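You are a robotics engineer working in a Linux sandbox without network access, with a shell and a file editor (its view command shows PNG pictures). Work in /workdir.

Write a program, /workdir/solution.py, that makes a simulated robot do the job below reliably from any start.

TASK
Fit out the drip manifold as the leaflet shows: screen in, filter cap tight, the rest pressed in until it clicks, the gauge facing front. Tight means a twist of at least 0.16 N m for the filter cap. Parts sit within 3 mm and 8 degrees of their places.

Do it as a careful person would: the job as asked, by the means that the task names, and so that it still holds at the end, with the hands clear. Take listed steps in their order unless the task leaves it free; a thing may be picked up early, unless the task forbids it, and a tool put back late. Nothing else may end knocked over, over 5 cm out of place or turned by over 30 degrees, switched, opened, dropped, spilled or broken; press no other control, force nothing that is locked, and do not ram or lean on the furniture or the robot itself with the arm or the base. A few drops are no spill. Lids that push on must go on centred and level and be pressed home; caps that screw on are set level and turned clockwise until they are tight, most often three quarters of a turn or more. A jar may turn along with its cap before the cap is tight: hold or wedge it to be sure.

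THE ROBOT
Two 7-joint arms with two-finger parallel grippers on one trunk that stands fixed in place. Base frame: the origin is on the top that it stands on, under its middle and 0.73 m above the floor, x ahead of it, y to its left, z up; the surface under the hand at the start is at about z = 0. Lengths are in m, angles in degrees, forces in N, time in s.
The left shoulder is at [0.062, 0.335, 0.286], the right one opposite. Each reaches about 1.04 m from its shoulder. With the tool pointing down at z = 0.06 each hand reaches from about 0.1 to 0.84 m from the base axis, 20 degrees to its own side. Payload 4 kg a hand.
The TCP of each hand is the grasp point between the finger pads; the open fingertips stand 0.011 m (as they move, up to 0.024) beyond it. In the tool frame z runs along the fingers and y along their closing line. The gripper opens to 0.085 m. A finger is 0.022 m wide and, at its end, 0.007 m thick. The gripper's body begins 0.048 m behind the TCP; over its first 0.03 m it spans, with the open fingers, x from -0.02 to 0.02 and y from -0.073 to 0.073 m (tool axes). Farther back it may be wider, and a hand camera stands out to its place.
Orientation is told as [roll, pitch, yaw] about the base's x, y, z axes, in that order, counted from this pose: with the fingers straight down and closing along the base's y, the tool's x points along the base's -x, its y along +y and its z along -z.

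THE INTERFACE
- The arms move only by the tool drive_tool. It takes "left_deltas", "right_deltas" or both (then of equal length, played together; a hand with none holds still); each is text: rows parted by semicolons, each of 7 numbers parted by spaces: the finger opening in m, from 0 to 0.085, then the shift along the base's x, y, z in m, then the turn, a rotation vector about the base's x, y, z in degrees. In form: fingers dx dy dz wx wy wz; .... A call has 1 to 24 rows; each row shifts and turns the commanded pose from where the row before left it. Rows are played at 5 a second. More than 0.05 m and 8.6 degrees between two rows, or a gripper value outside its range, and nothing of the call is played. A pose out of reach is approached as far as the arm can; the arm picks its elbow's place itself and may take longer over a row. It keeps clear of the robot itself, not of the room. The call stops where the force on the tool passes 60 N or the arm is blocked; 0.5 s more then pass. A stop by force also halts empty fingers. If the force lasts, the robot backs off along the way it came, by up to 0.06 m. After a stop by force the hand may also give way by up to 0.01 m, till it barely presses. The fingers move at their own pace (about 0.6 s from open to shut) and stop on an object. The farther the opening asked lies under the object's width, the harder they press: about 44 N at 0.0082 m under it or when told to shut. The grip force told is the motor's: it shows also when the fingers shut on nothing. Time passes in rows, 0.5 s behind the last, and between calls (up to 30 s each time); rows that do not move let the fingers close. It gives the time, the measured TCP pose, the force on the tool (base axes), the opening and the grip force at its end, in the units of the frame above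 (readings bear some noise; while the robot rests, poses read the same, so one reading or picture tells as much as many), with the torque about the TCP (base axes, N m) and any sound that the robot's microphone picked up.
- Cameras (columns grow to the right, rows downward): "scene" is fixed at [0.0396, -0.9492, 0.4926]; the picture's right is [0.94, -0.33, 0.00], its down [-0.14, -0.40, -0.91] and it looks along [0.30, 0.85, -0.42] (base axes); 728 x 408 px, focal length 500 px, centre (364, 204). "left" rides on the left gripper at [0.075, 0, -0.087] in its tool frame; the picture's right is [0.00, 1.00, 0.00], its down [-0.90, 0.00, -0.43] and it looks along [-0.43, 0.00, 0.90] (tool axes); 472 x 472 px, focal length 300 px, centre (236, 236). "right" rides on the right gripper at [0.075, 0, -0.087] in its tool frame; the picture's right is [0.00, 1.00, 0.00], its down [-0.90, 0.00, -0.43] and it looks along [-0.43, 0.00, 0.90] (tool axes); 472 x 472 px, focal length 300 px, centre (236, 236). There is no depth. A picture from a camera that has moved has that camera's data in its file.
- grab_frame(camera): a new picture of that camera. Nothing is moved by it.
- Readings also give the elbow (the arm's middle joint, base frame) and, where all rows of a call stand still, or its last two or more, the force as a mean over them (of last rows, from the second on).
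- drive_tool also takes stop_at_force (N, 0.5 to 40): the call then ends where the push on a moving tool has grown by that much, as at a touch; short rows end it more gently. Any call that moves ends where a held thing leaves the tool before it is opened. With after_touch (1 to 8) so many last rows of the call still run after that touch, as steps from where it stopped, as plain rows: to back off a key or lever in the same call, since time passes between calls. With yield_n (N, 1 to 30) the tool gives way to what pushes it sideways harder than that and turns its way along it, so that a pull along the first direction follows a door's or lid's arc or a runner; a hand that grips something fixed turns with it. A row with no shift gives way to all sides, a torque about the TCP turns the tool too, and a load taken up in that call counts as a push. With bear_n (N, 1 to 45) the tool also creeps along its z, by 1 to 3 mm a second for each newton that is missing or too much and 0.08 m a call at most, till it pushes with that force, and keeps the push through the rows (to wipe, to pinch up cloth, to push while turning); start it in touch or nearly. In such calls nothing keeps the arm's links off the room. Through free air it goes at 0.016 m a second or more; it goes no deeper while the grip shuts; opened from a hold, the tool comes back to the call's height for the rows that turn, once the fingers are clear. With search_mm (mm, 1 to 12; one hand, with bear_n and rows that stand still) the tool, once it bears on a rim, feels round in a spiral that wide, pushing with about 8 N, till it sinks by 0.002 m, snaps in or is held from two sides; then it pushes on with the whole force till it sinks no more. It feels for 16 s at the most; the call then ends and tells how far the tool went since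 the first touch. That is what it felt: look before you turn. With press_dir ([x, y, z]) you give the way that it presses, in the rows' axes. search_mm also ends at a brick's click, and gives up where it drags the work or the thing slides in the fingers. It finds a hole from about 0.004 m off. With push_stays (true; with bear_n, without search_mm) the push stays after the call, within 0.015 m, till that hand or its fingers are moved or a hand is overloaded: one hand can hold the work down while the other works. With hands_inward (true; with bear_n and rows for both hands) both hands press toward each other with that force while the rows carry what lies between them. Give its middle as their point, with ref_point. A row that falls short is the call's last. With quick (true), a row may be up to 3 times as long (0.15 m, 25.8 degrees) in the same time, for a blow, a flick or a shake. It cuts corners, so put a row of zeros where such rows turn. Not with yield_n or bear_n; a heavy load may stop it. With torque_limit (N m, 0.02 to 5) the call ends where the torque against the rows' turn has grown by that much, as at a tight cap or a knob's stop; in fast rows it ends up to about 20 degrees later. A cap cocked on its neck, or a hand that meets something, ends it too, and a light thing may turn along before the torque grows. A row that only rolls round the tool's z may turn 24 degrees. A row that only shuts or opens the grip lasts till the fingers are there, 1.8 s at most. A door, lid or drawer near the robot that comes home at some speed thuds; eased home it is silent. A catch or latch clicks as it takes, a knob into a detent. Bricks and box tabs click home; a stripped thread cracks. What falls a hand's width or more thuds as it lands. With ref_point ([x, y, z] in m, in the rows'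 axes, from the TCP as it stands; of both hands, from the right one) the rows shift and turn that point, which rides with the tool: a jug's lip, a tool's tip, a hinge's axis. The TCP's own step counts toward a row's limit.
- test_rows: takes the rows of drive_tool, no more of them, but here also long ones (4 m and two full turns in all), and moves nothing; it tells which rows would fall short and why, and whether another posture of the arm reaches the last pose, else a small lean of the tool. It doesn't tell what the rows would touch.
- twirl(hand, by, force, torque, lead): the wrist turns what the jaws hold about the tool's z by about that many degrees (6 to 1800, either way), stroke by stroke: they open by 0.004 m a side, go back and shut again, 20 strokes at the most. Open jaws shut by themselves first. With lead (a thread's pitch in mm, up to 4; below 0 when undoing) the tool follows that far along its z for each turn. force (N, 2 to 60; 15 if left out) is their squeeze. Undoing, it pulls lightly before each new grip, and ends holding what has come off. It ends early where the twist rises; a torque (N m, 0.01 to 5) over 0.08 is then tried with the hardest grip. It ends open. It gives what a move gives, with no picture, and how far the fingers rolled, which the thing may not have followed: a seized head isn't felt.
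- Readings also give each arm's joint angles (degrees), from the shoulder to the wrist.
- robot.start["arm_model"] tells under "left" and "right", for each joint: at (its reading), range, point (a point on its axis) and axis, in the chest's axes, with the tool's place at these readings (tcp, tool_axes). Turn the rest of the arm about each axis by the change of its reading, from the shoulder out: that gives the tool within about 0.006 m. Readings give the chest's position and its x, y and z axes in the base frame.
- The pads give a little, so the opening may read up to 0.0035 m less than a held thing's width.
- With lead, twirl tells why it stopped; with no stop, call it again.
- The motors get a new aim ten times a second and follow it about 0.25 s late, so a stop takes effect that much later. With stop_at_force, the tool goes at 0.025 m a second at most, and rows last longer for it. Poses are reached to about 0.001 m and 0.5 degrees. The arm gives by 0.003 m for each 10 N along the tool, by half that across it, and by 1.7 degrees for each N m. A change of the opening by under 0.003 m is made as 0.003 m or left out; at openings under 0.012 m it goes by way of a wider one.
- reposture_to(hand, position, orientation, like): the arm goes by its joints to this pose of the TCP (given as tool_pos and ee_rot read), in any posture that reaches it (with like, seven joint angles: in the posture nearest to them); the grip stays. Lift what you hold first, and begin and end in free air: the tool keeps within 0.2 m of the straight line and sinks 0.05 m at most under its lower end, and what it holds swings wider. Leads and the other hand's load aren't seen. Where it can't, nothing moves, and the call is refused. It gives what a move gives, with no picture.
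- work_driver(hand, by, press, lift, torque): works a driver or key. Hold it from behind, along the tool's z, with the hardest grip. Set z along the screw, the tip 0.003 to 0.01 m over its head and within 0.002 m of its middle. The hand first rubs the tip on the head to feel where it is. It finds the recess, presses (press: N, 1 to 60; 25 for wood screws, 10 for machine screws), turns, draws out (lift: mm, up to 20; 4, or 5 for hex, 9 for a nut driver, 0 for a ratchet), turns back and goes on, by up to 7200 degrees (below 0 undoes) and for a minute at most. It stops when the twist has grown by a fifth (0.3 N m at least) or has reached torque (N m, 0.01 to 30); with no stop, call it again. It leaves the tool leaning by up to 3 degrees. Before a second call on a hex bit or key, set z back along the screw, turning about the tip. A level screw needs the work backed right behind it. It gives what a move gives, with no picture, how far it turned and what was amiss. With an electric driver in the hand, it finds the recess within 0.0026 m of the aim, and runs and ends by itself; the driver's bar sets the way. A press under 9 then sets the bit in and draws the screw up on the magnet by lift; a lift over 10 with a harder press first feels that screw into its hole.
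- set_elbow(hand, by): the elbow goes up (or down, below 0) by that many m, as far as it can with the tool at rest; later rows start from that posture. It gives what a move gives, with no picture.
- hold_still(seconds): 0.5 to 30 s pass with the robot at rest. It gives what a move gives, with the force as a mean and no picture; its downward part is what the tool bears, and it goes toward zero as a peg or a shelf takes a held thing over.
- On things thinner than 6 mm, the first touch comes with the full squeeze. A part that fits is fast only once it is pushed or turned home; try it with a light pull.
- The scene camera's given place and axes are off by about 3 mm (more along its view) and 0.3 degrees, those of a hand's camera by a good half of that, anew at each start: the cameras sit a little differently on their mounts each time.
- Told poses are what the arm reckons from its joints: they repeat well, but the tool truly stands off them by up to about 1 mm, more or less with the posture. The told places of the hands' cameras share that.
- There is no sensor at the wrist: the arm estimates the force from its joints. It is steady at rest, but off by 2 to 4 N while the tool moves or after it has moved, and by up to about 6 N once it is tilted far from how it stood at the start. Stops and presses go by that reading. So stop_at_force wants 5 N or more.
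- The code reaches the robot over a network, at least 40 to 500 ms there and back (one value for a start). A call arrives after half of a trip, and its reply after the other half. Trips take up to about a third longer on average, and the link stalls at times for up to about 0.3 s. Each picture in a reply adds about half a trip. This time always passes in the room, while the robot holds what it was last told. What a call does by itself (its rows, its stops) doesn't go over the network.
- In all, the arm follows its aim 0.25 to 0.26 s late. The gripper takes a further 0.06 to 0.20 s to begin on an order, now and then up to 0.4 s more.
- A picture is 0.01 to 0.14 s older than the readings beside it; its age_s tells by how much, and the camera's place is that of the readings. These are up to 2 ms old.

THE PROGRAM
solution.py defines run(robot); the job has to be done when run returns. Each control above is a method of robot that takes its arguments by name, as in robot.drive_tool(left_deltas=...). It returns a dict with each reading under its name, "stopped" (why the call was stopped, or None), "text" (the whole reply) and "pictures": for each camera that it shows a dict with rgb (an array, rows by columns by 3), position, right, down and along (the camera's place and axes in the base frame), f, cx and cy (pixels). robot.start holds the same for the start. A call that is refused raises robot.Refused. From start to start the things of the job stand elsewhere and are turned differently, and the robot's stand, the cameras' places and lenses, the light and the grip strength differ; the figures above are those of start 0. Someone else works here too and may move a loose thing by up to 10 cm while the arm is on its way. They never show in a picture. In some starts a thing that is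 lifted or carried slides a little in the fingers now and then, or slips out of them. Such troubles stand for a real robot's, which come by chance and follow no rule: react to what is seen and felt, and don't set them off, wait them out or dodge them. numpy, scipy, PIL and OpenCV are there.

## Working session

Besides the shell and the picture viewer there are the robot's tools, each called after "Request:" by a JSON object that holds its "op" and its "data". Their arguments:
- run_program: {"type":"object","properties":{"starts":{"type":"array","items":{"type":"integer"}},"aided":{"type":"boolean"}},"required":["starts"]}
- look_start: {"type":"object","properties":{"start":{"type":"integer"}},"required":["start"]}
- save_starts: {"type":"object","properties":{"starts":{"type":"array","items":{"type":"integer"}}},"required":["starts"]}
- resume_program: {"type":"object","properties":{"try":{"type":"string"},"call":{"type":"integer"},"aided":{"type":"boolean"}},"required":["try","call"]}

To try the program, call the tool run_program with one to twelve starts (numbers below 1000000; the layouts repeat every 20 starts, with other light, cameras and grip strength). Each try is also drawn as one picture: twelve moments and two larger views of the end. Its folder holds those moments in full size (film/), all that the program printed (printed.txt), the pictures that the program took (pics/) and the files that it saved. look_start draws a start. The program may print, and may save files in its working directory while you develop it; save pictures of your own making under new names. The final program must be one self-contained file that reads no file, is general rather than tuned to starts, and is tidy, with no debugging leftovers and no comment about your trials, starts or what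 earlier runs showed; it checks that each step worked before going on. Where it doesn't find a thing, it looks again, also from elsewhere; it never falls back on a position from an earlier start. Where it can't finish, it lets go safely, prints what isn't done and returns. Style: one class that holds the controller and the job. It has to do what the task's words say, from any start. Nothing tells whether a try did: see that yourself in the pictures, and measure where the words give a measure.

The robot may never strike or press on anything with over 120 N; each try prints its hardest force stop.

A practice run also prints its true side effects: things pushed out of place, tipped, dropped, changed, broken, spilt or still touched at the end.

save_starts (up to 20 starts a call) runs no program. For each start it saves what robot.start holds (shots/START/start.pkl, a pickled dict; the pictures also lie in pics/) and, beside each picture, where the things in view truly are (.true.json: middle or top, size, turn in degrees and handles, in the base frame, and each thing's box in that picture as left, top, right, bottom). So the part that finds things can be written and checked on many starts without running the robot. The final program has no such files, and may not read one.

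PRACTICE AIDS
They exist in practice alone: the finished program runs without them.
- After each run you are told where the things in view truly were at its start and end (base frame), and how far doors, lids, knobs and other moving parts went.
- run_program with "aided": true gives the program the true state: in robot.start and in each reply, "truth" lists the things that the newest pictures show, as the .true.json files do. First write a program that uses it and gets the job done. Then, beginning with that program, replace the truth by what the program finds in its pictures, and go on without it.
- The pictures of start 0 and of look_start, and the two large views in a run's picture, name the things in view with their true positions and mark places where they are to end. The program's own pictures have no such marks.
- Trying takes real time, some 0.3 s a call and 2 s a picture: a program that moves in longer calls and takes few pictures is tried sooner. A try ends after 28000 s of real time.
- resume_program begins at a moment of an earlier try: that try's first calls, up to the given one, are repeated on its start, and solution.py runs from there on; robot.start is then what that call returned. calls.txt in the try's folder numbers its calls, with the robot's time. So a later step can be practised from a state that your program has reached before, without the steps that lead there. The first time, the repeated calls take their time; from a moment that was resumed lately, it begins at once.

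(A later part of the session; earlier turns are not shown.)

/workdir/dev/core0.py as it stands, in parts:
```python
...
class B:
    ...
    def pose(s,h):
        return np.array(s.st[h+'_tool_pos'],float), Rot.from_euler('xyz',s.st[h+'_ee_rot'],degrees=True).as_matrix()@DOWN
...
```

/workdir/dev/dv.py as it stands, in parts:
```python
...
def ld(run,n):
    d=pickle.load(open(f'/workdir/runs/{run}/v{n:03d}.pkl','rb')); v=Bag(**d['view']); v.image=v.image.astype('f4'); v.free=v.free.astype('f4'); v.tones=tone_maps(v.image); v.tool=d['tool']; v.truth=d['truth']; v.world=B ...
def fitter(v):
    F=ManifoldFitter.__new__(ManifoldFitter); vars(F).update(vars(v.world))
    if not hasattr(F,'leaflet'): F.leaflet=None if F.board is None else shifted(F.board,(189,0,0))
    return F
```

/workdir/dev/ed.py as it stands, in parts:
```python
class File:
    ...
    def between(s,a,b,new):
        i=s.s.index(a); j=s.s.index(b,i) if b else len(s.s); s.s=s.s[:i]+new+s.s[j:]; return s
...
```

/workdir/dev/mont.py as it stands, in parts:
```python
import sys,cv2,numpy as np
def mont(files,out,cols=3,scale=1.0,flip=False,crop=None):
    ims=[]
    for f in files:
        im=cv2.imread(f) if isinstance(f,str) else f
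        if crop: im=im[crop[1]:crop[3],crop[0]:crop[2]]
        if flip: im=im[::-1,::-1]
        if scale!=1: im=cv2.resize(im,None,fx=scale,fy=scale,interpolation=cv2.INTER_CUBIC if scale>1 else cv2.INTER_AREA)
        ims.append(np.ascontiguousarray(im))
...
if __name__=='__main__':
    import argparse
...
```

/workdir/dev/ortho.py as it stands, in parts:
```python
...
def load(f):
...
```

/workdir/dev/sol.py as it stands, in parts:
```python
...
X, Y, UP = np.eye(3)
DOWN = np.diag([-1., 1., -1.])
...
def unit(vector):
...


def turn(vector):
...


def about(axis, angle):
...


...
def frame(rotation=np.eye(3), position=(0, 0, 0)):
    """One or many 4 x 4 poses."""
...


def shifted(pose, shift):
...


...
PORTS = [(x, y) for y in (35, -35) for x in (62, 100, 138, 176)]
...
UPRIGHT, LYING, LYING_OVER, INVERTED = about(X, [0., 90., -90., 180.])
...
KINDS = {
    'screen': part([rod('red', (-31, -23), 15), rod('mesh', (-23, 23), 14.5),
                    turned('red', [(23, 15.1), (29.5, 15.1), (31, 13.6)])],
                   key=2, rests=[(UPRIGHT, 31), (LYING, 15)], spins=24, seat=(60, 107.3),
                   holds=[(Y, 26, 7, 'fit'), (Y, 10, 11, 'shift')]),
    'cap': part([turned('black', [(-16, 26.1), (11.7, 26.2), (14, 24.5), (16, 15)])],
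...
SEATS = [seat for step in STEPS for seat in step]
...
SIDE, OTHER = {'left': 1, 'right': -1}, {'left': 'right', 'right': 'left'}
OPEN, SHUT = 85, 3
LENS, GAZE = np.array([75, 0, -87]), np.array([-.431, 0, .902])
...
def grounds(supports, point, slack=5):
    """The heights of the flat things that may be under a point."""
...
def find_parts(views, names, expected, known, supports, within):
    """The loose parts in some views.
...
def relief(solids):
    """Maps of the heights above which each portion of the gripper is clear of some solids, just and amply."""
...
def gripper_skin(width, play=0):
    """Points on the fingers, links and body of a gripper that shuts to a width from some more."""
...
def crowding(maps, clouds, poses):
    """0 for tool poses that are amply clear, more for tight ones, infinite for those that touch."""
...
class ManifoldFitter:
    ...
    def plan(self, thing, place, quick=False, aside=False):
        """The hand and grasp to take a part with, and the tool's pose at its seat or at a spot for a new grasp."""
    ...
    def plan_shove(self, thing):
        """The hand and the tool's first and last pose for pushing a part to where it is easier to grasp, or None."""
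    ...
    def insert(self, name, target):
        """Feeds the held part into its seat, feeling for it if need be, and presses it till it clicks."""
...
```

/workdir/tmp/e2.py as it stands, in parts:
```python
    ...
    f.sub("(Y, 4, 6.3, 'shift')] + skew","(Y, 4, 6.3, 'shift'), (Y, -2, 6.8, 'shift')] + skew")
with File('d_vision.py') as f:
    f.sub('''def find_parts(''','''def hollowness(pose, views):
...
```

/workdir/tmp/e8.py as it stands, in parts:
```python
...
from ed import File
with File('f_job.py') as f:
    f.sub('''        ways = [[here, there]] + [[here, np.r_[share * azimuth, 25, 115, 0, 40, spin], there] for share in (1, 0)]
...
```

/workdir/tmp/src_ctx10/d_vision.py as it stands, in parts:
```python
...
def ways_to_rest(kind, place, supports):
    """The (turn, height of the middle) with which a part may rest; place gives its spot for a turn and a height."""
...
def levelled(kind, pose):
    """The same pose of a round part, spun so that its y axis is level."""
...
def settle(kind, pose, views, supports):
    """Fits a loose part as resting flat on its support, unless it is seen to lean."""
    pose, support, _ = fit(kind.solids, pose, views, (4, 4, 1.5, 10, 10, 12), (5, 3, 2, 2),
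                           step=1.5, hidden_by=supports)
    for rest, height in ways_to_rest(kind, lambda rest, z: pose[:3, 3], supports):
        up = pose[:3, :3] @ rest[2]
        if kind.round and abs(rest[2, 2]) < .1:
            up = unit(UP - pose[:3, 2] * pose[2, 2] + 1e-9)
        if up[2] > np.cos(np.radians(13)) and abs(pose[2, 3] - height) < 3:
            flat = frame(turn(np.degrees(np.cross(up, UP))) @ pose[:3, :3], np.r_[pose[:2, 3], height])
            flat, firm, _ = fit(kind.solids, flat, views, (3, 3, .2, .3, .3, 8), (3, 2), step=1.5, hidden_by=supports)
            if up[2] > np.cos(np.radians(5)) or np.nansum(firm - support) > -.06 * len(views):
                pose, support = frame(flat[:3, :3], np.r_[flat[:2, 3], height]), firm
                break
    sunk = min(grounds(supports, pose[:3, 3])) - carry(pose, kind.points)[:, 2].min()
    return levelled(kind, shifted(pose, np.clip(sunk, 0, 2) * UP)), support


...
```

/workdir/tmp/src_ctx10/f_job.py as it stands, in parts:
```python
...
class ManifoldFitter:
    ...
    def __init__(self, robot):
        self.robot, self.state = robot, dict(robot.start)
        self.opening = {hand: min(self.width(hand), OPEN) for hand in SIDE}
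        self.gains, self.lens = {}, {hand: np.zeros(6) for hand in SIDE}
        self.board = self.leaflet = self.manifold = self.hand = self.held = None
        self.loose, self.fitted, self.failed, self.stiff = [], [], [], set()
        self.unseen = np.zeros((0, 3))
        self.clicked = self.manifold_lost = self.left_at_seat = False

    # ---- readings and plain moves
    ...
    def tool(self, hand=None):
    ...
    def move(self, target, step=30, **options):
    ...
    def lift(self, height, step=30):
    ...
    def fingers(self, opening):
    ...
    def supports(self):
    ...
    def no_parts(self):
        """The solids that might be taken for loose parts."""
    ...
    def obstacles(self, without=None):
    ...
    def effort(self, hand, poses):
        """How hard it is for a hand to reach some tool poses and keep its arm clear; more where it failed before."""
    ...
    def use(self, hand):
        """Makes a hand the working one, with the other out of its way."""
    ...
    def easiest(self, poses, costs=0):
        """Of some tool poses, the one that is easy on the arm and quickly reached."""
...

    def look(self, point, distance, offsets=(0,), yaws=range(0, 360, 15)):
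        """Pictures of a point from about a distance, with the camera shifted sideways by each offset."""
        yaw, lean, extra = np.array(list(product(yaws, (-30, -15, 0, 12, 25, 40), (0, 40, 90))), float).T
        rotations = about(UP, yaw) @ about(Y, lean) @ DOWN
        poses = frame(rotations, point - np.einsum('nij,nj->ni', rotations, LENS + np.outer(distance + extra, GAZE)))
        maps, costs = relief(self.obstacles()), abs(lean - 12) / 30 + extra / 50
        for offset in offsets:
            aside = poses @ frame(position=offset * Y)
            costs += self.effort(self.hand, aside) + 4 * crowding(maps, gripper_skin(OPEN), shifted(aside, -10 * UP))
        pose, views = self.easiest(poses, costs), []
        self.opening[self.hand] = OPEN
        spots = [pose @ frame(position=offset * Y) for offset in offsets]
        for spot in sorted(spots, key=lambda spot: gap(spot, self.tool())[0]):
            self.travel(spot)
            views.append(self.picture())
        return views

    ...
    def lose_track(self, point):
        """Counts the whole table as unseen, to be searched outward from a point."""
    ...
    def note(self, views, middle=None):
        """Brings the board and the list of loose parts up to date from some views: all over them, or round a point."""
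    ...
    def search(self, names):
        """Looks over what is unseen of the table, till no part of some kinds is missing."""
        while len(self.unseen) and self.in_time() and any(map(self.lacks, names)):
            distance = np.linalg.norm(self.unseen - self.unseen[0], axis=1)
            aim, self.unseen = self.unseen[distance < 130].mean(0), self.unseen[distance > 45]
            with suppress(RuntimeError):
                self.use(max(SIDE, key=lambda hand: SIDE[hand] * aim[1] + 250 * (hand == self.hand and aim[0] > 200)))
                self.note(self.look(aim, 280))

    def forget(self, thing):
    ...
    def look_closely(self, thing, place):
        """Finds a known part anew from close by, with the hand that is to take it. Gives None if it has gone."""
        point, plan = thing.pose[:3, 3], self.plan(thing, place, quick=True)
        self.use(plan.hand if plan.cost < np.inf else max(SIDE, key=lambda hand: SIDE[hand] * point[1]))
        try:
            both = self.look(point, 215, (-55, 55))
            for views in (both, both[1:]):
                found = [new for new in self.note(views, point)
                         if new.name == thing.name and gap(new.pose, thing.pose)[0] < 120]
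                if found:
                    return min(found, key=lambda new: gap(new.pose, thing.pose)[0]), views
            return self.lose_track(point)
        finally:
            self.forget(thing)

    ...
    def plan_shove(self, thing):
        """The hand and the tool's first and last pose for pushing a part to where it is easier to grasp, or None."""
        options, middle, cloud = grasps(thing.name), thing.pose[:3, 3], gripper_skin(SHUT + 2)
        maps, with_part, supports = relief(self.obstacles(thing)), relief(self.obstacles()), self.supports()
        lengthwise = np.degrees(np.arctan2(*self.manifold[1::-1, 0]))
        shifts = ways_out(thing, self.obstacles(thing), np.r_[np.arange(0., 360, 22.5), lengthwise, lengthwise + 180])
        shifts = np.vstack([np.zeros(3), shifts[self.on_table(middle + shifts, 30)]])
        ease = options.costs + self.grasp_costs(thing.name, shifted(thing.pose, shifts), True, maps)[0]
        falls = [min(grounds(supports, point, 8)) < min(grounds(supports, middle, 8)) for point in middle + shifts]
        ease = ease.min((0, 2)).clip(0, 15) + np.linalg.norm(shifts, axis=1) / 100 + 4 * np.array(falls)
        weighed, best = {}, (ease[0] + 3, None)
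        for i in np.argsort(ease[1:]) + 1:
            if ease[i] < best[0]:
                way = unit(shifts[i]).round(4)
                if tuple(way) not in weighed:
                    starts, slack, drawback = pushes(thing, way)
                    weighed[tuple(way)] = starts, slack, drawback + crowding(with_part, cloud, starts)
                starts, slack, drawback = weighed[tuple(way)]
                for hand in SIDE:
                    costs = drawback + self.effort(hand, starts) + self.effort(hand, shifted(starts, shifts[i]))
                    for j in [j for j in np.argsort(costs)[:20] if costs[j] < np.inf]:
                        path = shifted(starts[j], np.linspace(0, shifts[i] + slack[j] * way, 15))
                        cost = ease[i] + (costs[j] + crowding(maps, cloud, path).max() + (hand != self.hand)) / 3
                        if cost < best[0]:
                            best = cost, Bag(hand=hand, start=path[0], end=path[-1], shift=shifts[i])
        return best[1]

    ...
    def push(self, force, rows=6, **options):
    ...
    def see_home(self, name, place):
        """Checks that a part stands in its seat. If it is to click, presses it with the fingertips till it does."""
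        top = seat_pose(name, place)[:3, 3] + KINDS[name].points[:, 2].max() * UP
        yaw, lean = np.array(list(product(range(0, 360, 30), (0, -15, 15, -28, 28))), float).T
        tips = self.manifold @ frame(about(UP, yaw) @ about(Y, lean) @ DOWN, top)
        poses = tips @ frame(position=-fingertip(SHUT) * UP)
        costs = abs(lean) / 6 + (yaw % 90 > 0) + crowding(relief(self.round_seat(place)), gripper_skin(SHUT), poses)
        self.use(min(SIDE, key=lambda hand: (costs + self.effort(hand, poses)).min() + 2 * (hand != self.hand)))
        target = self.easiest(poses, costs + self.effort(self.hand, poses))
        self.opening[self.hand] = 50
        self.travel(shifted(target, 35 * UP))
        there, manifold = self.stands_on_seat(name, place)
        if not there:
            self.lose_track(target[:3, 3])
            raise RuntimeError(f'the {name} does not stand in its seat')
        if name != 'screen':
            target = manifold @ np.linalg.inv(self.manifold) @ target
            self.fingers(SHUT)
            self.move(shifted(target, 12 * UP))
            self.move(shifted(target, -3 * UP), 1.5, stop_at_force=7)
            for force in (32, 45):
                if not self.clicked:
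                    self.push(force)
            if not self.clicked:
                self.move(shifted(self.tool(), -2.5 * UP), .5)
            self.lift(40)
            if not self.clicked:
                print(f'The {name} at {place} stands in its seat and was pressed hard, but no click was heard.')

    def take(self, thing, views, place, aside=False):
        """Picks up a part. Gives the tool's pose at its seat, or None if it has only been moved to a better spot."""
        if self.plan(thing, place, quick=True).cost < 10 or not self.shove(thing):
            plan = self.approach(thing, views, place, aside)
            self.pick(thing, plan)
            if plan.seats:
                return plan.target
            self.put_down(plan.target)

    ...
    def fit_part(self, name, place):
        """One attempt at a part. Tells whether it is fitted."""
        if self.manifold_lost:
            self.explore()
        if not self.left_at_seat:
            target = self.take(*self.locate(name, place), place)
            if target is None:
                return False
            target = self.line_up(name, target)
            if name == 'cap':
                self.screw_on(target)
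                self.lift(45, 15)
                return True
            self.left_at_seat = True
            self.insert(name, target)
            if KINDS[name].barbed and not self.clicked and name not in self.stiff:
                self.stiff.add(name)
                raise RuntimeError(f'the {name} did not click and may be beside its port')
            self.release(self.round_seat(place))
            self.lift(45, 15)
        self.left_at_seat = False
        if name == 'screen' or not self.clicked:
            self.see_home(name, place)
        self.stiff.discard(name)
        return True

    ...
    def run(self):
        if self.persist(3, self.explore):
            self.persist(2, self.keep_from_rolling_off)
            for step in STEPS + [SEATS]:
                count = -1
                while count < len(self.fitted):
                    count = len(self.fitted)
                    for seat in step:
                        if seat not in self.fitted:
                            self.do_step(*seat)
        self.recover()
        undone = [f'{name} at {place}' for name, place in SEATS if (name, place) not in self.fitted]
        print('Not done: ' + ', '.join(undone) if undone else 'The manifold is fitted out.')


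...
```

```bash
cd /workdir && sed -n '/^ 16[0-9] .*STEP/,/^ 200/p' runs/026_start123/log.txt | cut -c1-220 | head -24; echo ...; grep -n "STEP yellow (176" -A22 runs/026_start123/log.txt | cut -c1-200 | head -26; grep -c "see_home gauge\|see_home handle" runs/0[12]*/log.txt | grep -v ":0"
```

```text
 167   410 STEP yellow (62, 35)
 168   412       set_e l {'by': 0.3} p [299.3   5.4 147.4] F [-0.1, 0.9, -0.5] w 31.7 g 0 ['left hand out of reach, approached as far as the arm can: row 1']
 172   416   v40 note yel[ 303 -402   18] blu[ 314 -296   19] yel[ 287 -299   18] gre[ 375 -183   19] sto[ 290 -221   17] sto[ 381 -327   17] gre[ 540 -285   19]
 172   416   shove yellow [ 286.6 -298.8   18.5] ('left', array([-92.4,  38.3,   0. ]), array([ 319.7, -314.5,   49.4])) 4.0s
 174   428       drive l {'stop_at_force': 9} p [ 319.9 -314.6   48.5] F [0.3, 0.9, 0.3] w 2.9 g 0 []
 175   433       drive l {'stop_at_force': 10} p [ 211.4 -269.2   49.1] F [0.8, -0.4, -0.1] w 2.9 g 0 []
 176   434       drive l {'stop_at_force': 10} p [ 207.5 -266.8   48.4] F [0.7, 0.3, 0.0] w 2.9 g 0 []
 178   437       set_e l {'by': 0.3} p [ 211.3 -268.9   93.9] F [0.5, -0.2, -0.6] w 2.9 g 0 ['left hand out of reach, approached as far as the arm can: row 1']
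 182   441   v42 note yel[  83 -242   10] sto[ 290 -221   17] blu[ 314 -296   18]
 182   441   plan yellow [  83.2 -241.8    9.5] axis [ -0. -10.   0.] t0.69 e0.91 TRUE-est [-0.2 -0.2  0.5] tilt 90 | left cost 6.2 w 31 skew lean 45 45 [ 467.8 -175.    36.3] 1.2s
 183   444       set_e l {'by': 0.3} p [ 160.6 -206.7  121.7] F [2.4, 2.8, -1.0] w 85.1 g 0 ['left hand out of reach, approached as far as the arm can: row 1']
 186   450   v43 catch yellow
 187   450   v44 caught False [  83.2 -241.8    9.5] w 44.5
 187   450   SETBACK RuntimeError: the yellow was no longer where it had been seen
 192   456   v46 note sto[  79 -266   10]
 192   456   v46 note
 192   456   SEARCH ['yellow'] 1301
 195   464       set_e r {'by': 0.3} p [ 141.  -719.7  220.3] F [1.6, 1.8, -1.1] w 85.1 g 0 ['right hand out of reach, approached as far as the arm can: row 1']
 197   468   v47 note blu[ 313 -297   18] sto[ 290 -222   17] yel[  81 -272   10]
 197   468   searched [] 1239
 198   471       set_e r {'by': 0.3} p [ 252.2 -318.3  140.4] F [1.1, -1.5, -0.5] w 85.1 g 0 ['right hand out of reach, approached as far as the arm can: row 1']
 202   476   v49 note yel[ 301 -402   18] blu[ 312 -296   18] sto[ 379 -327   17]
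 202   476   plan yellow [ 301.2 -401.6   18.5] axis [ 7.  7. -0.] t0.80 e0.77 TRUE-est [ 0.8  0.6 -0.5] tilt 90 | right cost 6.7 w 27 skew lean 0 0 [ 459.1 -406.1   35.8] 1.0s
 206   485       drive r {'stop_at_force': 9} p [ 307.9 -402.1   36.1] F [0.5, 0.1, -0.4] w 40.3 g 0 []
...
186: 422   873 STEP yellow (176, -35)
187- 423   875       set_e r {'by': 0.3} p [462.4  16.9 112.2] F [0.7, -2.0, 0.0] w 30.1 g 0 ['right hand out of reach, approached as far as the arm can: row 1']
188- 427   881   v95 note
189- 427   881   v95 note
190- 427   881   SEARCH ['yellow'] 1300
191- 428   882       set_e r {'by': 0.3} p [ 114.2 -160.4  115.2] F [-1.2, 1.0, 0.8] w 85.1 g 0 ['right hand out of reach, approached as far as the arm can: row 1']
192- 430   884   v96 note
193- 432   885   v97 note
194- 434   887   v98 note yel[  82 -272   10]
195- 434   887   searched [] 1183
196- 438   891   v100 note
197- 438   891   v100 note
198- 438   891   SEARCH ['yellow'] 1300
199- 440   893   v101 note
200- 442   894   v102 note
201- 444   896   v103 note yel[  83 -272   10]
202- 444   896   searched [] 1184
203- 448   899   v105 note
204- 448   899   v105 note
205- 448   899   SEARCH ['yellow'] 1300
206- 450   901   v106 note
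207- 452   902   v107 note
208- 454   904   v108 note yel[  83 -272   10]
--
227: 481   929 STEP yellow (176, -35)
228- 481   929   SEARCH ['yellow'] 1301
runs/020_start1/log.txt:1
runs/022_start10/log.txt:1
runs/026_start102/log.txt:1
```

```bash
cd /workdir && cat tmp/v1.py && python3 tmp/v1.py 026_start102 35 36 37 38 39 40
```

```text
import sys; sys.path.insert(0,'/workdir/dev')
from dv import *
run=sys.argv[1]; ims=[]
for n in map(int,sys.argv[2:]):
    v=ld(run,n); w=ld(run,n+1).world
    im=show(v,[(KINDS[t.name].solids,t.pose) for t in w.loose],1)
    for s in TRUNK:
        c=s.points
        if ((c-v.eye)@v.axes[2]).max()>10:
            h=cv2.convexHull(project(v,c).clip(-5000,5000).astype('i4')); cv2.polylines(im,[h],True,(0,255,0),1)
    cv2.putText(im,f'{n} {v.hand} eye {v.eye.round()}',(5,15),0,.45,(0,255,255),1); ims.append(im)
mont(ims,'/workdir/tmp/a.png',3)
```

View /workdir/tmp/a.png

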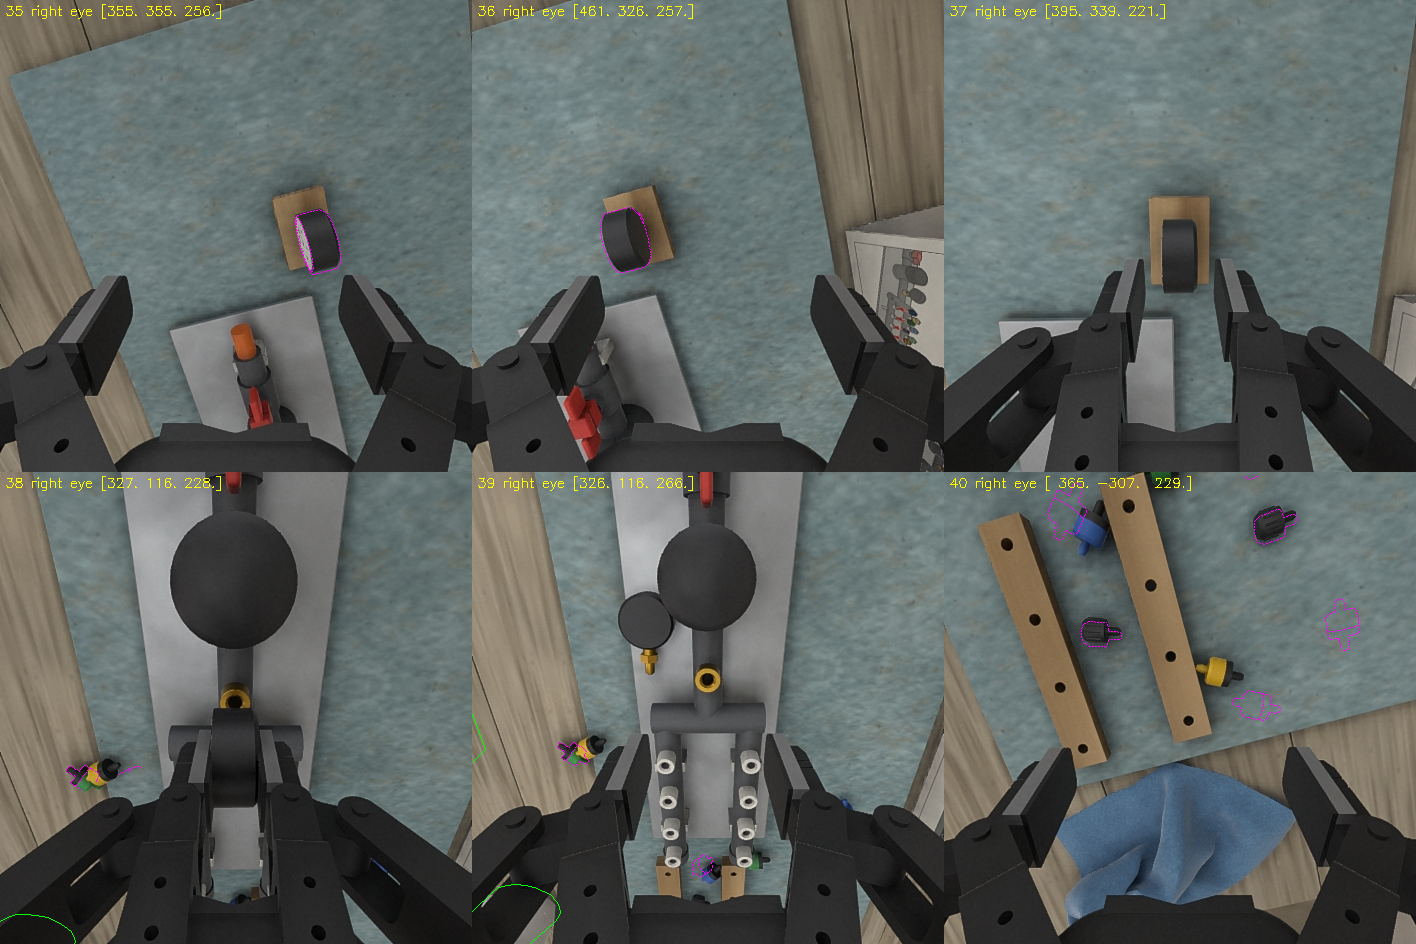

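```bash
cd /workdir && python3 tmp/v1.py 026_start123 40 42 43 47 98 100
```

```text
(no output)
```

View /workdir/tmp/a.png

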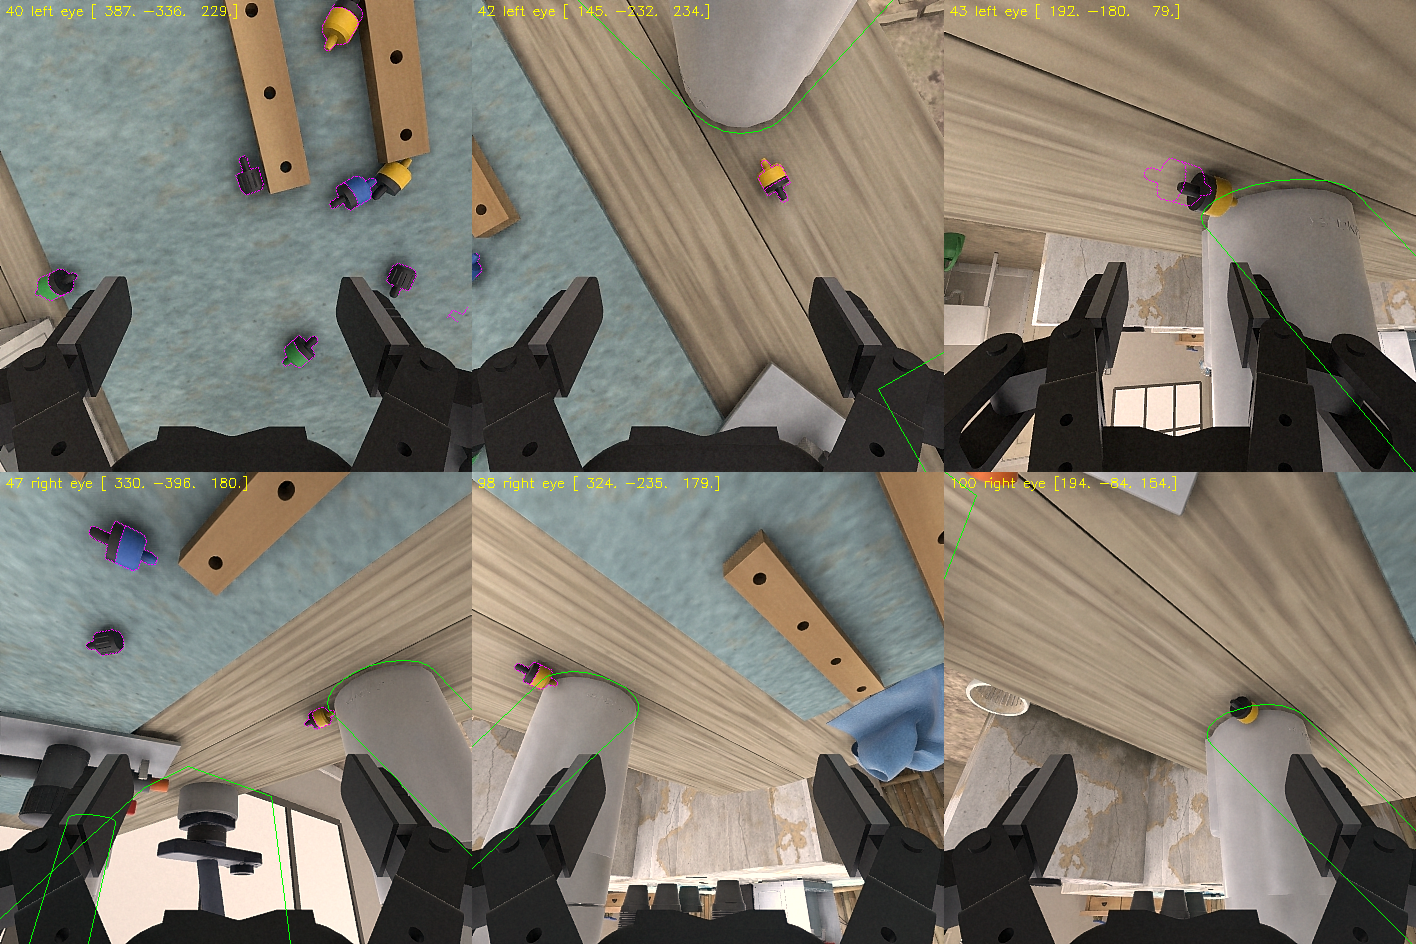

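```bash
cd /workdir && cat dev/dv.py | head -40 && cat > tmp/t61.py <<'E'
import sys; sys.path.insert(0,'/workdir/dev')
from dv import *
v=ld('026_start123',41); F=fitter(v)
v2=ld('026_start123',40); 
print([(t.name,t.pose[:3,3].round()) for t in F.loose])
v=ld('026_start123',99); F=fitter(v); F.failed=[]
th=[t for t in F.loose if t.name=='yellow'][0]; print(th.pose.round(2))
P=F.plan(th,PORTS[7]); print(P.cost,P.hand); t0=time.time(); S=F.plan_shove(th); print(S and (S.hand,S.shift,S.start.round(2)),time.time()-t0)
E
python3 tmp/t61.py
```

```text
import sys; sys.path.insert(0,'/workdir/dev')
from sol import *
import pickle,glob,time,os
from mont import mont
np.set_printoptions(precision=2,suppress=True,linewidth=200)
def tool_of(st,h): return frame(Rotation.from_euler('xyz',st[h+'_ee_rot'],degrees=True).as_matrix()@DOWN,np.array(st[h+'_tool_pos'])*1000)
def mkview(f,gain=None,h=None):
    d=pickle.load(open(f,'rb')); p=d['pic']; st=d['st']
    h=h or min(SIDE,key=lambda h:np.linalg.norm(np.array(st[h+'_tool_pos'])-p['position']))
    v=Bag(hand=h,raw=p['rgb'],image=p['rgb'].astype('f4'),eye=np.array(p['position'])*1000,axes=Rotation.from_matrix([p['right'],p['down'],p['along']]).as_matrix(),focal=p['f'],centre=np.array([p['cx'],p['cy']])-.5,st=st,name=os.path.basename(f)[:-4],tool=tool_of(st,h))
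    fi,li,bo=gripper(min(85,st[h+'_width']*1000)); v.mask=paint(fi+li+bo[:1],v.tool,v)>0
    free=~grown(v.mask,6); free[:4]=free[-4:]=False; free[:,:4]=free[:,-4:]=False; v.free=free.astype('f4')
    return v
def balance(V):
    for h in SIDE:
        W=[v for v in V if v.hand==h]
        if not W: continue
        g=next(x for x in (white_balance(v.raw) for v in sorted(W,key=lambda v:v.name not in ('s_right1','s_left1'))) if x is not None)
        for v in V:
            if v.hand==h: v.image=(v.raw*g).astype('f4'); v.tones=tone_maps(v.image); v.gain=g
def show(v,items,Z=1.5,crop=None,gamma=1):
    im=cv2.resize((255*(v.image[:,:,::-1].clip(0,255)/255)**gamma).astype('u1'),None,fx=Z,fy=Z,interpolation=cv2.INTER_CUBIC); U=[]
    for solids,pose in items:
        P=outline(placed(solids,pose),v,1.5)[0]
        if len(P):
            u=(project(v,P)+.5)*Z-.5; U.append(u)
            for x in u: cv2.circle(im,tuple(np.round(x).astype(int)),0,(255,0,255),-1)
    if crop and U:
        c=np.vstack(U); c=(c.min(0)+c.max(0))/2; im=cv2.getRectSubPix(im,(crop,crop),tuple(map(float,c)))
    return im
def truth(V): 
    T={}
    for v in V:
        for t in v.st.get('truth',[]): T[(t['name'],tuple(t['centre']))]=t
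    return list(T.values())
def ld(run,n):
    d=pickle.load(open(f'/workdir/runs/{run}/v{n:03d}.pkl','rb')); v=Bag(**d['view']); v.image=v.image.astype('f4'); v.free=v.free.astype('f4'); v.tones=tone_maps(v.image); v.tool=d['tool']; v.truth=d['truth']; v.world=Bag(**d['world']); return v
def fitter(v):
    F=ManifoldFitter.__new__(ManifoldFitter); vars(F).update(vars(v.world))
    if not hasattr(F,'leaflet'): F.leaflet=None if F.board is None else shifted(F.board,(189,0,0))
[('blue', array([ 250., -174.,   18.])), ('blue', array([377., -44.,  18.])), ('yellow', array([ 303., -402.,   18.])), ('blue', array([ 314., -296.,   19.])), ('yellow', array([ 194., -259.,   18.])), ('green', array([ 375., -183.,   19.])), ('stopper', array([ 290., -221.,   17.])), ('stopper', array([ 381., -327.,   17.])), ('green', array([ 540., -285.,   19.]))]
[[  -0.      1.     -0.01   82.42]
 [  -0.     -0.01   -1.   -272.09]
 [  -1.      0.      0.      9.5 ]
 [   0.      0.      0.      1.  ]]
inf left
('right', array([-24.75,  24.75,   0.  ]), array([[   0.5 ,    0.71,   -0.5 ,  117.34],
       [   0.5 ,   -0.71,   -0.5 , -277.2 ],
       [  -0.71,    0.  ,   -0.71,   29.58],
       [   0.  ,    0.  ,    0.  ,    1.  ]])) 3.6673169136047363
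```

```bash
cd /workdir && cat > tmp/e1.py <<'E'
import sys; sys.path.insert(0,'/workdir/dev'); from ed import File
with File('d_vision.py') as f:
    f.between("    for rest, height in ways_to_rest(kind, lambda rest, z: pose[:3, 3], supports):","            flat, firm, _ =",
'''    key = kind.key.points.mean(0)
    for rest, height in ways_to_rest(kind, lambda rest, z: pose[:3, 3], supports):
        up = pose[:3, :3] @ rest[2]
        if kind.round and abs(rest[2, 2]) < .1:
            up = unit(UP - pose[:3, 2] * pose[2, 2] + 1e-9)
        lean, rise = (40, 6) if rest is UPRIGHT and height == kind.racked else (13, 3)
        if up[2] > np.cos(np.radians(lean)) and abs(pose[2, 3] - height) < rise:
            rotation = turn(np.degrees(np.arccos(min(up[2], 1))) * unit(np.cross(up, UP) + 1e-9)) @ pose[:3, :3]
            flat = frame(rotation, np.r_[(pose[:3, 3] + (pose[:3, :3] - rotation) @ key)[:2], height])
''')
with File('f_job.py') as f:
    # looking with either hand, and from elsewhere after a fruitless look
    f.sub("        self.loose, self.fitted, self.failed, self.stiff = [], [], [], set()\n",
          "        self.loose, self.fitted, self.failed, self.fruitless, self.stiff = [], [], [], [], set()\n")
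    f.between("    def look(self, point","        self.opening[self.hand] = OPEN\n",'''    def look(self, point, distance, offsets=(0,), yaws=range(0, 360, 15), rather=None):
        """Pictures of a point from about a distance, with the camera shifted sideways by each offset.

        They are taken by the working hand; or, if a hand is preferred, by the other only where that sees much better.
        """
        yaw, lean, extra = np.array(list(product(yaws, (-30, -15, 0, 12, 25, 40), (0, 40, 90))), float).T
        rotations = about(UP, yaw) @ about(Y, lean) @ DOWN
        eyes = point - (distance + extra)[:, None] * (rotations @ GAZE)
        poses, maps = frame(rotations, eyes - rotations @ LENS), relief(self.obstacles())
        drawback = abs(lean - 12) / 30 + 2 * (lean < -20) + extra / 50
        drawback += sum(1.5 * (np.linalg.norm(eyes - eye, axis=1) < 110) for eye in self.fruitless)
        asides = [poses @ frame(position=offset * Y) for offset in offsets]
        drawback += sum(4 * crowding(maps, gripper_skin(OPEN), shifted(aside, -10 * UP)) for aside in asides)
        costs = {hand: drawback + sum(self.effort(hand, aside) for aside in asides) for hand in SIDE}
        if rather:
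            self.use(min(SIDE, key=lambda hand: costs[hand].min() + 2 * (hand != rather)))
        pose, views = self.easiest(poses, costs[self.hand]), []
''')
    f.sub('''                self.use(max(SIDE, key=lambda hand: SIDE[hand] * aim[1] + 250 * (hand == self.hand and aim[0] > 200)))
                self.note(self.look(aim, 280))
''','''                self.note(self.look(aim, 280, rather=self.hand))
''')
    f.sub('''        self.use(plan.hand if plan.cost < np.inf else max(SIDE, key=lambda hand: SIDE[hand] * point[1]))
        try:
            both = self.look(point, 215, (-55, 55))
''','''        try:
            both = self.look(point, 215, (-55, 55), rather=plan.hand if plan.cost < np.inf else self.hand)
''')
    f.sub('''            return self.lose_track(point)
''','''            self.fruitless.append((both[0].eye + both[1].eye) / 2)
            return self.lose_track(point)
''')
    f.sub("        self.left_at_seat = False\n        if not self.needed","        self.left_at_seat, self.fruitless = False, []\n        if not self.needed")
    # a missing click always gets a second try; the fingertips must find the part's top
    f.sub("            if KINDS[name].barbed and not self.clicked and name not in self.stiff:","            if name != 'screen' and not self.clicked and name not in self.stiff:")
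    f.sub("did not click and may be beside its port","did not click and may be beside its seat")
    f.between("        if not there:\n","    def take(",'''        if there and name != 'screen':
            there = self.press_home(manifold @ np.linalg.inv(self.manifold) @ target)
        if not there:
            self.lose_track(target[:3, 3])
            raise RuntimeError(f'the {name} does not stand in its seat')
        if name != 'screen' and not self.clicked:
            print(f'The {name} at {place} stands in its seat and was pressed hard, but no click was heard.')

    def press_home(self, target):
        """Presses a part's top with the shut fingertips till it clicks. Tells whether that top is where it belongs."""
        self.fingers(SHUT)
        self.move(shifted(target, 14 * UP))
        touched = self.move(shifted(target, -6 * UP), 1.5, stop_at_force=7)
        for force in (32, 45):
            if touched and not self.clicked:
                self.push(force)
        home = touched and abs(self.tool()[2, 3] - target[2, 3]) < 4.5
        if home and not self.clicked:
            self.move(shifted(self.tool(), -2.5 * UP), .5)
        self.lift(40)
        return home or self.clicked

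''')
E
python3 tmp/e1.py && python3 dev/build.py && grep -h -A7 "see_home [ghbgy]\|see_home st" runs/02[024]_*/log.txt runs/019*/log.txt | cut -c1-170 | head -60
```

```text
 185   434   see_home handle
 186   435       set_e l {'by': 0.3} p [321.4  68.9 110.9] F [-0.3, -1.3, -1.0] w 28.7 g 0 ['left hand out of reach, approached as far as the arm can: row 1']
 188   436   v45 stands True TRUE-est [-3.9  1.5 -9.8] tilt 12
 191   441       drive l {'stop_at_force': 7} p [321.5  69.8 105.8] F [1.2, -1.3, 0.6] w 3.2 g 0 []
 192   443       drive l {'bear_n': 32} p [322.2  69.3 101.2] F [-6.3, 5.4, 31.6] w 3.6 g 2 []
 193   445       drive l {'bear_n': 45} p [322.2  69.3 100.8] F [-7.2, 8.4, 46.1] w 3.6 g 2 []
 195   448 STEP gauge (-12, 0)
 195   448   SEARCH ['gauge'] 1031
--
 183   373   see_home handle
 183   373   SETBACK RuntimeError: a place is out of reach
 184   375   SEARCH ['handle'] 1040
 187   382   v51 note cap[237 494  35]
 189   387   v52 note gre[423 151  18]
 191   393   v53 note cap[226 484  25] gau[345 389  45]
 193   397   v54 note gre[423 150  18] sto[317 102  31]
 195   400   v55 note sto[167  86  17] han[248 353  17] sto[350 402  32]
```

```bash
cd /workdir && cat > tmp/e1.py <<'E'
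import sys; sys.path.insert(0,'/workdir/dev'); from ed import File
with File('f_job.py') as f:
    f.sub('''        """The hand and the tool's first and last pose for pushing a part to where it is easier to grasp, or None."""
''','''        """The hand and the tool's first and last pose for pushing a part to where it is easier to grasp, or None.

        A part that is pushed off the mat may roll far, so that is left to the last round.
        """
''')
    f.sub('''        falls = [min(grounds(supports, point, 8)) < min(grounds(supports, middle, 8)) for point in middle + shifts]
        ease = ease.min((0, 2)).clip(0, 15) + np.linalg.norm(shifts, axis=1) / 100 + 4 * np.array(falls)
''','''        levels = np.array([min(grounds(supports, point, 8)) for point in middle + shifts])
        ease = ease.min((0, 2)).clip(0, 15) + np.linalg.norm(shifts, axis=1) / 100 + 4 * (levels < levels[0])
        ease[(levels == 0) & (levels[0] > 0)] += 4 if self.last_round else np.inf
''')
    f.sub("self.clicked = self.manifold_lost = self.left_at_seat = False","self.clicked = self.manifold_lost = self.left_at_seat = self.last_round = False")
    f.sub("                count = -1\n","                count, self.last_round = -1, step is SEATS\n")
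E
python3 tmp/e1.py && python3 dev/build.py && sed -n 40,60p dev/dv.py && sed -i "s/    if not hasattr(F,'leaflet'): F.leaflet=None/    F.fruitless=[]; F.last_round=False\n    if not hasattr(F,'leaflet'): F.leaflet=None/" dev/dv.py && cat > tmp/t61.py <<'E'
import sys; sys.path.insert(0,'/workdir/dev')
from dv import *
v=ld('026_start123',41); F=fitter(v); F.failed=[]
th=[t for t in F.loose if t.name=='yellow' and t.pose[0,3]<200][0]; th.pose[:3,3]=(286.6,-298.8,18.5)
P=F.plan(th,PORTS[0],quick=True); print(P.cost,P.hand); t0=time.time(); S=F.plan_shove(th); print(S and (S.hand,S.shift,S.start.round(2)),time.time()-t0)
F.loose=[t for t in F.loose if t.name!='blue']
P=F.plan(th,PORTS[0],quick=True); print(P.cost,P.hand); t0=time.time(); S=F.plan_shove(th); print(S and (S.hand,S.shift,S.start.round(2)),time.time()-t0)
# gauge of 102
V=[ld('026_start102',n) for n in (35,36)]; F=fitter(V[1]); g=[t for t in F.loose if t.name=='gauge']; print([t.pose.round(2) for t in g])
for t in find_parts(V,['gauge'],g,F.no_parts(),F.supports(),lambda p:True): print(t.pose.round(2))
E
python3 tmp/t61.py
```

```text
    if not hasattr(F,'leaflet'): F.leaflet=None if F.board is None else shifted(F.board,(189,0,0))
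    return F
inf left
None 3.4523675441741943
7.0849088250306185 left
('left', array([20.,  0.,  0.]), array([[  -0.  ,   -1.  ,   -0.  ,  246.82],
       [  -0.91,    0.  ,   -0.42, -284.59],
       [   0.42,    0.  ,   -0.91,   37.39],
       [   0.  ,    0.  ,    0.  ,    1.  ]])) 4.717392921447754
[array([[  0.01,   1.  ,  -0.  , 395.09],
       [ -0.97,   0.01,  -0.23, 292.51],
       [ -0.23,   0.  ,   0.97,  46.88],
       [  0.  ,   0.  ,   0.  ,   1.  ]])]
[[  0.     1.     0.   395.03]
 [ -1.     0.     0.   290.52]
 [  0.    -0.     1.    47.  ]
 [  0.     0.     0.     1.  ]]
```

```bash
cd /workdir && cat > tmp/e1.py <<'E'
import sys; sys.path.insert(0,'/workdir/dev'); from ed import File
with File('d_vision.py') as f:
    f.sub("    return levelled(kind, shifted(pose, np.clip(sunk, 0, 2) * UP)), support\n",
          "    return levelled(kind, shifted(pose, np.clip(sunk, 0, 2) * (sunk < 7) * UP)), support\n")
E
python3 tmp/e1.py; python3 dev/build.py; python3 - <<'E'
import pickle,numpy as np
for s in range(20):
    d=pickle.load(open(f'/workdir/shots/{s}/start.pkl','rb'))
    print(s,np.round(d['left_tool_pos'],2),np.round(d['left_ee_rot']),np.round(d['right_tool_pos'],2),np.round(d['right_ee_rot']))
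E
head -3 runs/026_start110/calls.txt | cut -c1-200; head -5 runs/024_start10/log.txt | cut -c1-200
```

```text
0 [ 0.54 -0.    0.28] [ 0.  0. -0.] [ 0.5  -0.5   0.26] [0. 0. 0.]
1 [ 0.45 -0.08  0.37] [ 0. -0. -0.] [ 0.37 -0.56  0.37] [0. 0. 0.]
2 [0.46 0.06 0.37] [ 0.  0. -0.] [ 0.37 -0.28  0.34] [0. 0. 0.]
3 [0.46 0.05 0.37] [0. 0. 0.] [ 0.49 -0.34  0.29] [-0.  0.  0.]
4 [0.42 0.19 0.34] [0. 0. 0.] [ 0.42 -0.18  0.36] [ 0. -0. -0.]
5 [ 0.46 -0.05  0.37] [ 0.  0. -0.] [ 0.39 -0.38  0.33] [ 0.  0. -0.]
6 [0.49 0.43 0.31] [0. 0. 0.] [ 0.54 -0.09  0.29] [0. 0. 0.]
7 [0.54 0.09 0.28] [0. 0. 0.] [ 0.49 -0.41  0.3 ] [-0. -0. -0.]
8 [0.44 0.14 0.35] [0. 0. 0.] [ 0.47 -0.27  0.29] [ 0. -0.  0.]
9 [0.46 0.03 0.37] [-0.  0.  0.] [ 0.45 -0.47  0.33] [-0. -0.  0.]
10 [0.45 0.31 0.27] [ 0. -0.  0.] [ 0.37 -0.03  0.32] [0. 0. 0.]
11 [0.42 0.19 0.33] [ 0.  0. -0.] [ 0.36 -0.12  0.37] [ 0.  0. -0.]
12 [0.36 0.1  0.35] [0. 0. 0.] [ 0.48 -0.25  0.34] [ 0. -0. -0.]
13 [0.43 0.16 0.32] [ 0. -0.  0.] [ 0.43 -0.17  0.33] [ 0.  0. -0.]
14 [0.52 0.27 0.27] [0. 0. 0.] [ 0.5  -0.21  0.28] [ 0. -0. -0.]
15 [0.43 0.16 0.26] [0. 0. 0.] [ 0.5  -0.2   0.28] [0. 0. 0.]
16 [0.45 0.11 0.29] [0. 0. 0.] [ 0.42 -0.18  0.33] [ 0. -0. -0.]
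17 [0.47 0.27 0.28] [0. 0. 0.] [ 0.45 -0.11  0.27] [ 0. -0. -0.]
18 [0.46 0.05 0.37] [0. 0. 0.] [ 0.51 -0.44  0.3 ] [-0.  0.  0.]
19 [0.45 0.11 0.29] [ 0. -0. -0.] [ 0.51 -0.38  0.31] [ 0. -0.  0.]
1 1.9 s set_elbow
2 3.1 s drive_tool
3 4.1 s drive_tool
   1     2       set_e l {'by': 0.3} p [445.7 310.6 270.7] F [-0.7, 1.1, -0.6] w 85.1 g 0 ['left hand out of reach, approached as far as the arm can: row 1']
   3     4       repos l {'position': [np.float64(0.45), np.float64(0.33), np.float64(0.3)], 'orientation': [0, 0, 0], 'like': [np.float64(-0.0), np.float64(12.099786579616127), 0, np.float64(94.13104
  16    25   v5 note yel[ 393 -164   18] blu[ 270 -202   18] sto[397 -95  17] gre[ 411 -238   19] blu[ 261 -121   18] gre[153 -61  10] yel[ 226 -218   32] sto[168  86  17]
  27    55   v9 note cap[225 488  25] han[178 367  16] gau[345 392  47]
  27    55   SEARCH ['screen'] 797
```

Request:
{"op": "save_starts", "data": {"starts": [200,201,202,203,204,205,206,207,208,209,210,211,212,213,214,215,216,217,218,219]}}

```text
shots/200: start.pkl, pics/000_scene.true.json, pics/000_right.true.json, pics/000_left.true.json
shots/201: start.pkl, pics/000_scene.true.json, pics/000_right.true.json, pics/000_left.true.json
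shots/202: start.pkl, pics/000_scene.true.json, pics/000_right.true.json, pics/000_left.true.json
shots/203: start.pkl, pics/000_scene.true.json, pics/000_right.true.json, pics/000_left.true.json
shots/204: start.pkl, pics/000_scene.true.json, pics/000_right.true.json, pics/000_left.true.json
shots/205: start.pkl, pics/000_scene.true.json, pics/000_right.true.json, pics/000_left.true.json
shots/206: start.pkl, pics/000_scene.true.json, pics/000_right.true.json, pics/000_left.true.json
shots/207: start.pkl, pics/000_scene.true.json, pics/000_right.true.json, pics/000_left.true.json
shots/208: start.pkl, pics/000_scene.true.json, pics/000_right.true.json, pics/000_left.true.json
shots/209: start.pkl, pics/000_scene.true.json, pics/000_right.true.json, pics/000_left.true.json
shots/210: start.pkl, pics/000_scene.true.json, pics/000_right.true.json, pics/000_left.true.json
shots/211: start.pkl, pics/000_scene.true.json, pics/000_right.true.json, pics/000_left.true.json
shots/212: start.pkl, pics/000_scene.true.json, pics/000_right.true.json, pics/000_left.true.json
shots/213: start.pkl, pics/000_scene.true.json, pics/000_right.true.json, pics/000_left.true.json
shots/214: start.pkl, pics/000_scene.true.json, pics/000_right.true.json, pics/000_left.true.json
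shots/215: start.pkl, pics/000_scene.true.json, pics/000_right.true.json, pics/000_left.true.json
shots/216: start.pkl, pics/000_scene.true.json, pics/000_right.true.json, pics/000_left.true.json
shots/217: start.pkl, pics/000_scene.true.json, pics/000_right.true.json, pics/000_left.true.json
shots/218: start.pkl, pics/000_scene.true.json, pics/000_right.true.json, pics/000_left.true.json
shots/219: start.pkl, pics/000_scene.true.json, pics/000_right.true.json, pics/000_left.true.json
```

Request:
{"op": "save_starts", "data": {"starts": [220,221,222,223,224,225,226,227,228,229,230,231,232,233,234,235,236,237,238,239]}}

```text
shots/220: start.pkl, pics/000_scene.true.json, pics/000_right.true.json, pics/000_left.true.json
shots/221: start.pkl, pics/000_scene.true.json, pics/000_right.true.json, pics/000_left.true.json
shots/222: start.pkl, pics/000_scene.true.json, pics/000_right.true.json, pics/000_left.true.json
shots/223: start.pkl, pics/000_scene.true.json, pics/000_right.true.json, pics/000_left.true.json
shots/224: start.pkl, pics/000_scene.true.json, pics/000_right.true.json, pics/000_left.true.json
shots/225: start.pkl, pics/000_scene.true.json, pics/000_right.true.json, pics/000_left.true.json
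shots/226: start.pkl, pics/000_scene.true.json, pics/000_right.true.json, pics/000_left.true.json
shots/227: start.pkl, pics/000_scene.true.json, pics/000_right.true.json, pics/000_left.true.json
shots/228: start.pkl, pics/000_scene.true.json, pics/000_right.true.json, pics/000_left.true.json
shots/229: start.pkl, pics/000_scene.true.json, pics/000_right.true.json, pics/000_left.true.json
shots/230: start.pkl, pics/000_scene.true.json, pics/000_right.true.json, pics/000_left.true.json
shots/231: start.pkl, pics/000_scene.true.json, pics/000_right.true.json, pics/000_left.true.json
shots/232: start.pkl, pics/000_scene.true.json, pics/000_right.true.json, pics/000_left.true.json
shots/233: start.pkl, pics/000_scene.true.json, pics/000_right.true.json, pics/000_left.true.json
shots/234: start.pkl, pics/000_scene.true.json, pics/000_right.true.json, pics/000_left.true.json
shots/235: start.pkl, pics/000_scene.true.json, pics/000_right.true.json, pics/000_left.true.json
shots/236: start.pkl, pics/000_scene.true.json, pics/000_right.true.json, pics/000_left.true.json
shots/237: start.pkl, pics/000_scene.true.json, pics/000_right.true.json, pics/000_left.true.json
shots/238: start.pkl, pics/000_scene.true.json, pics/000_right.true.json, pics/000_left.true.json
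shots/239: start.pkl, pics/000_scene.true.json, pics/000_right.true.json, pics/000_left.true.json
```

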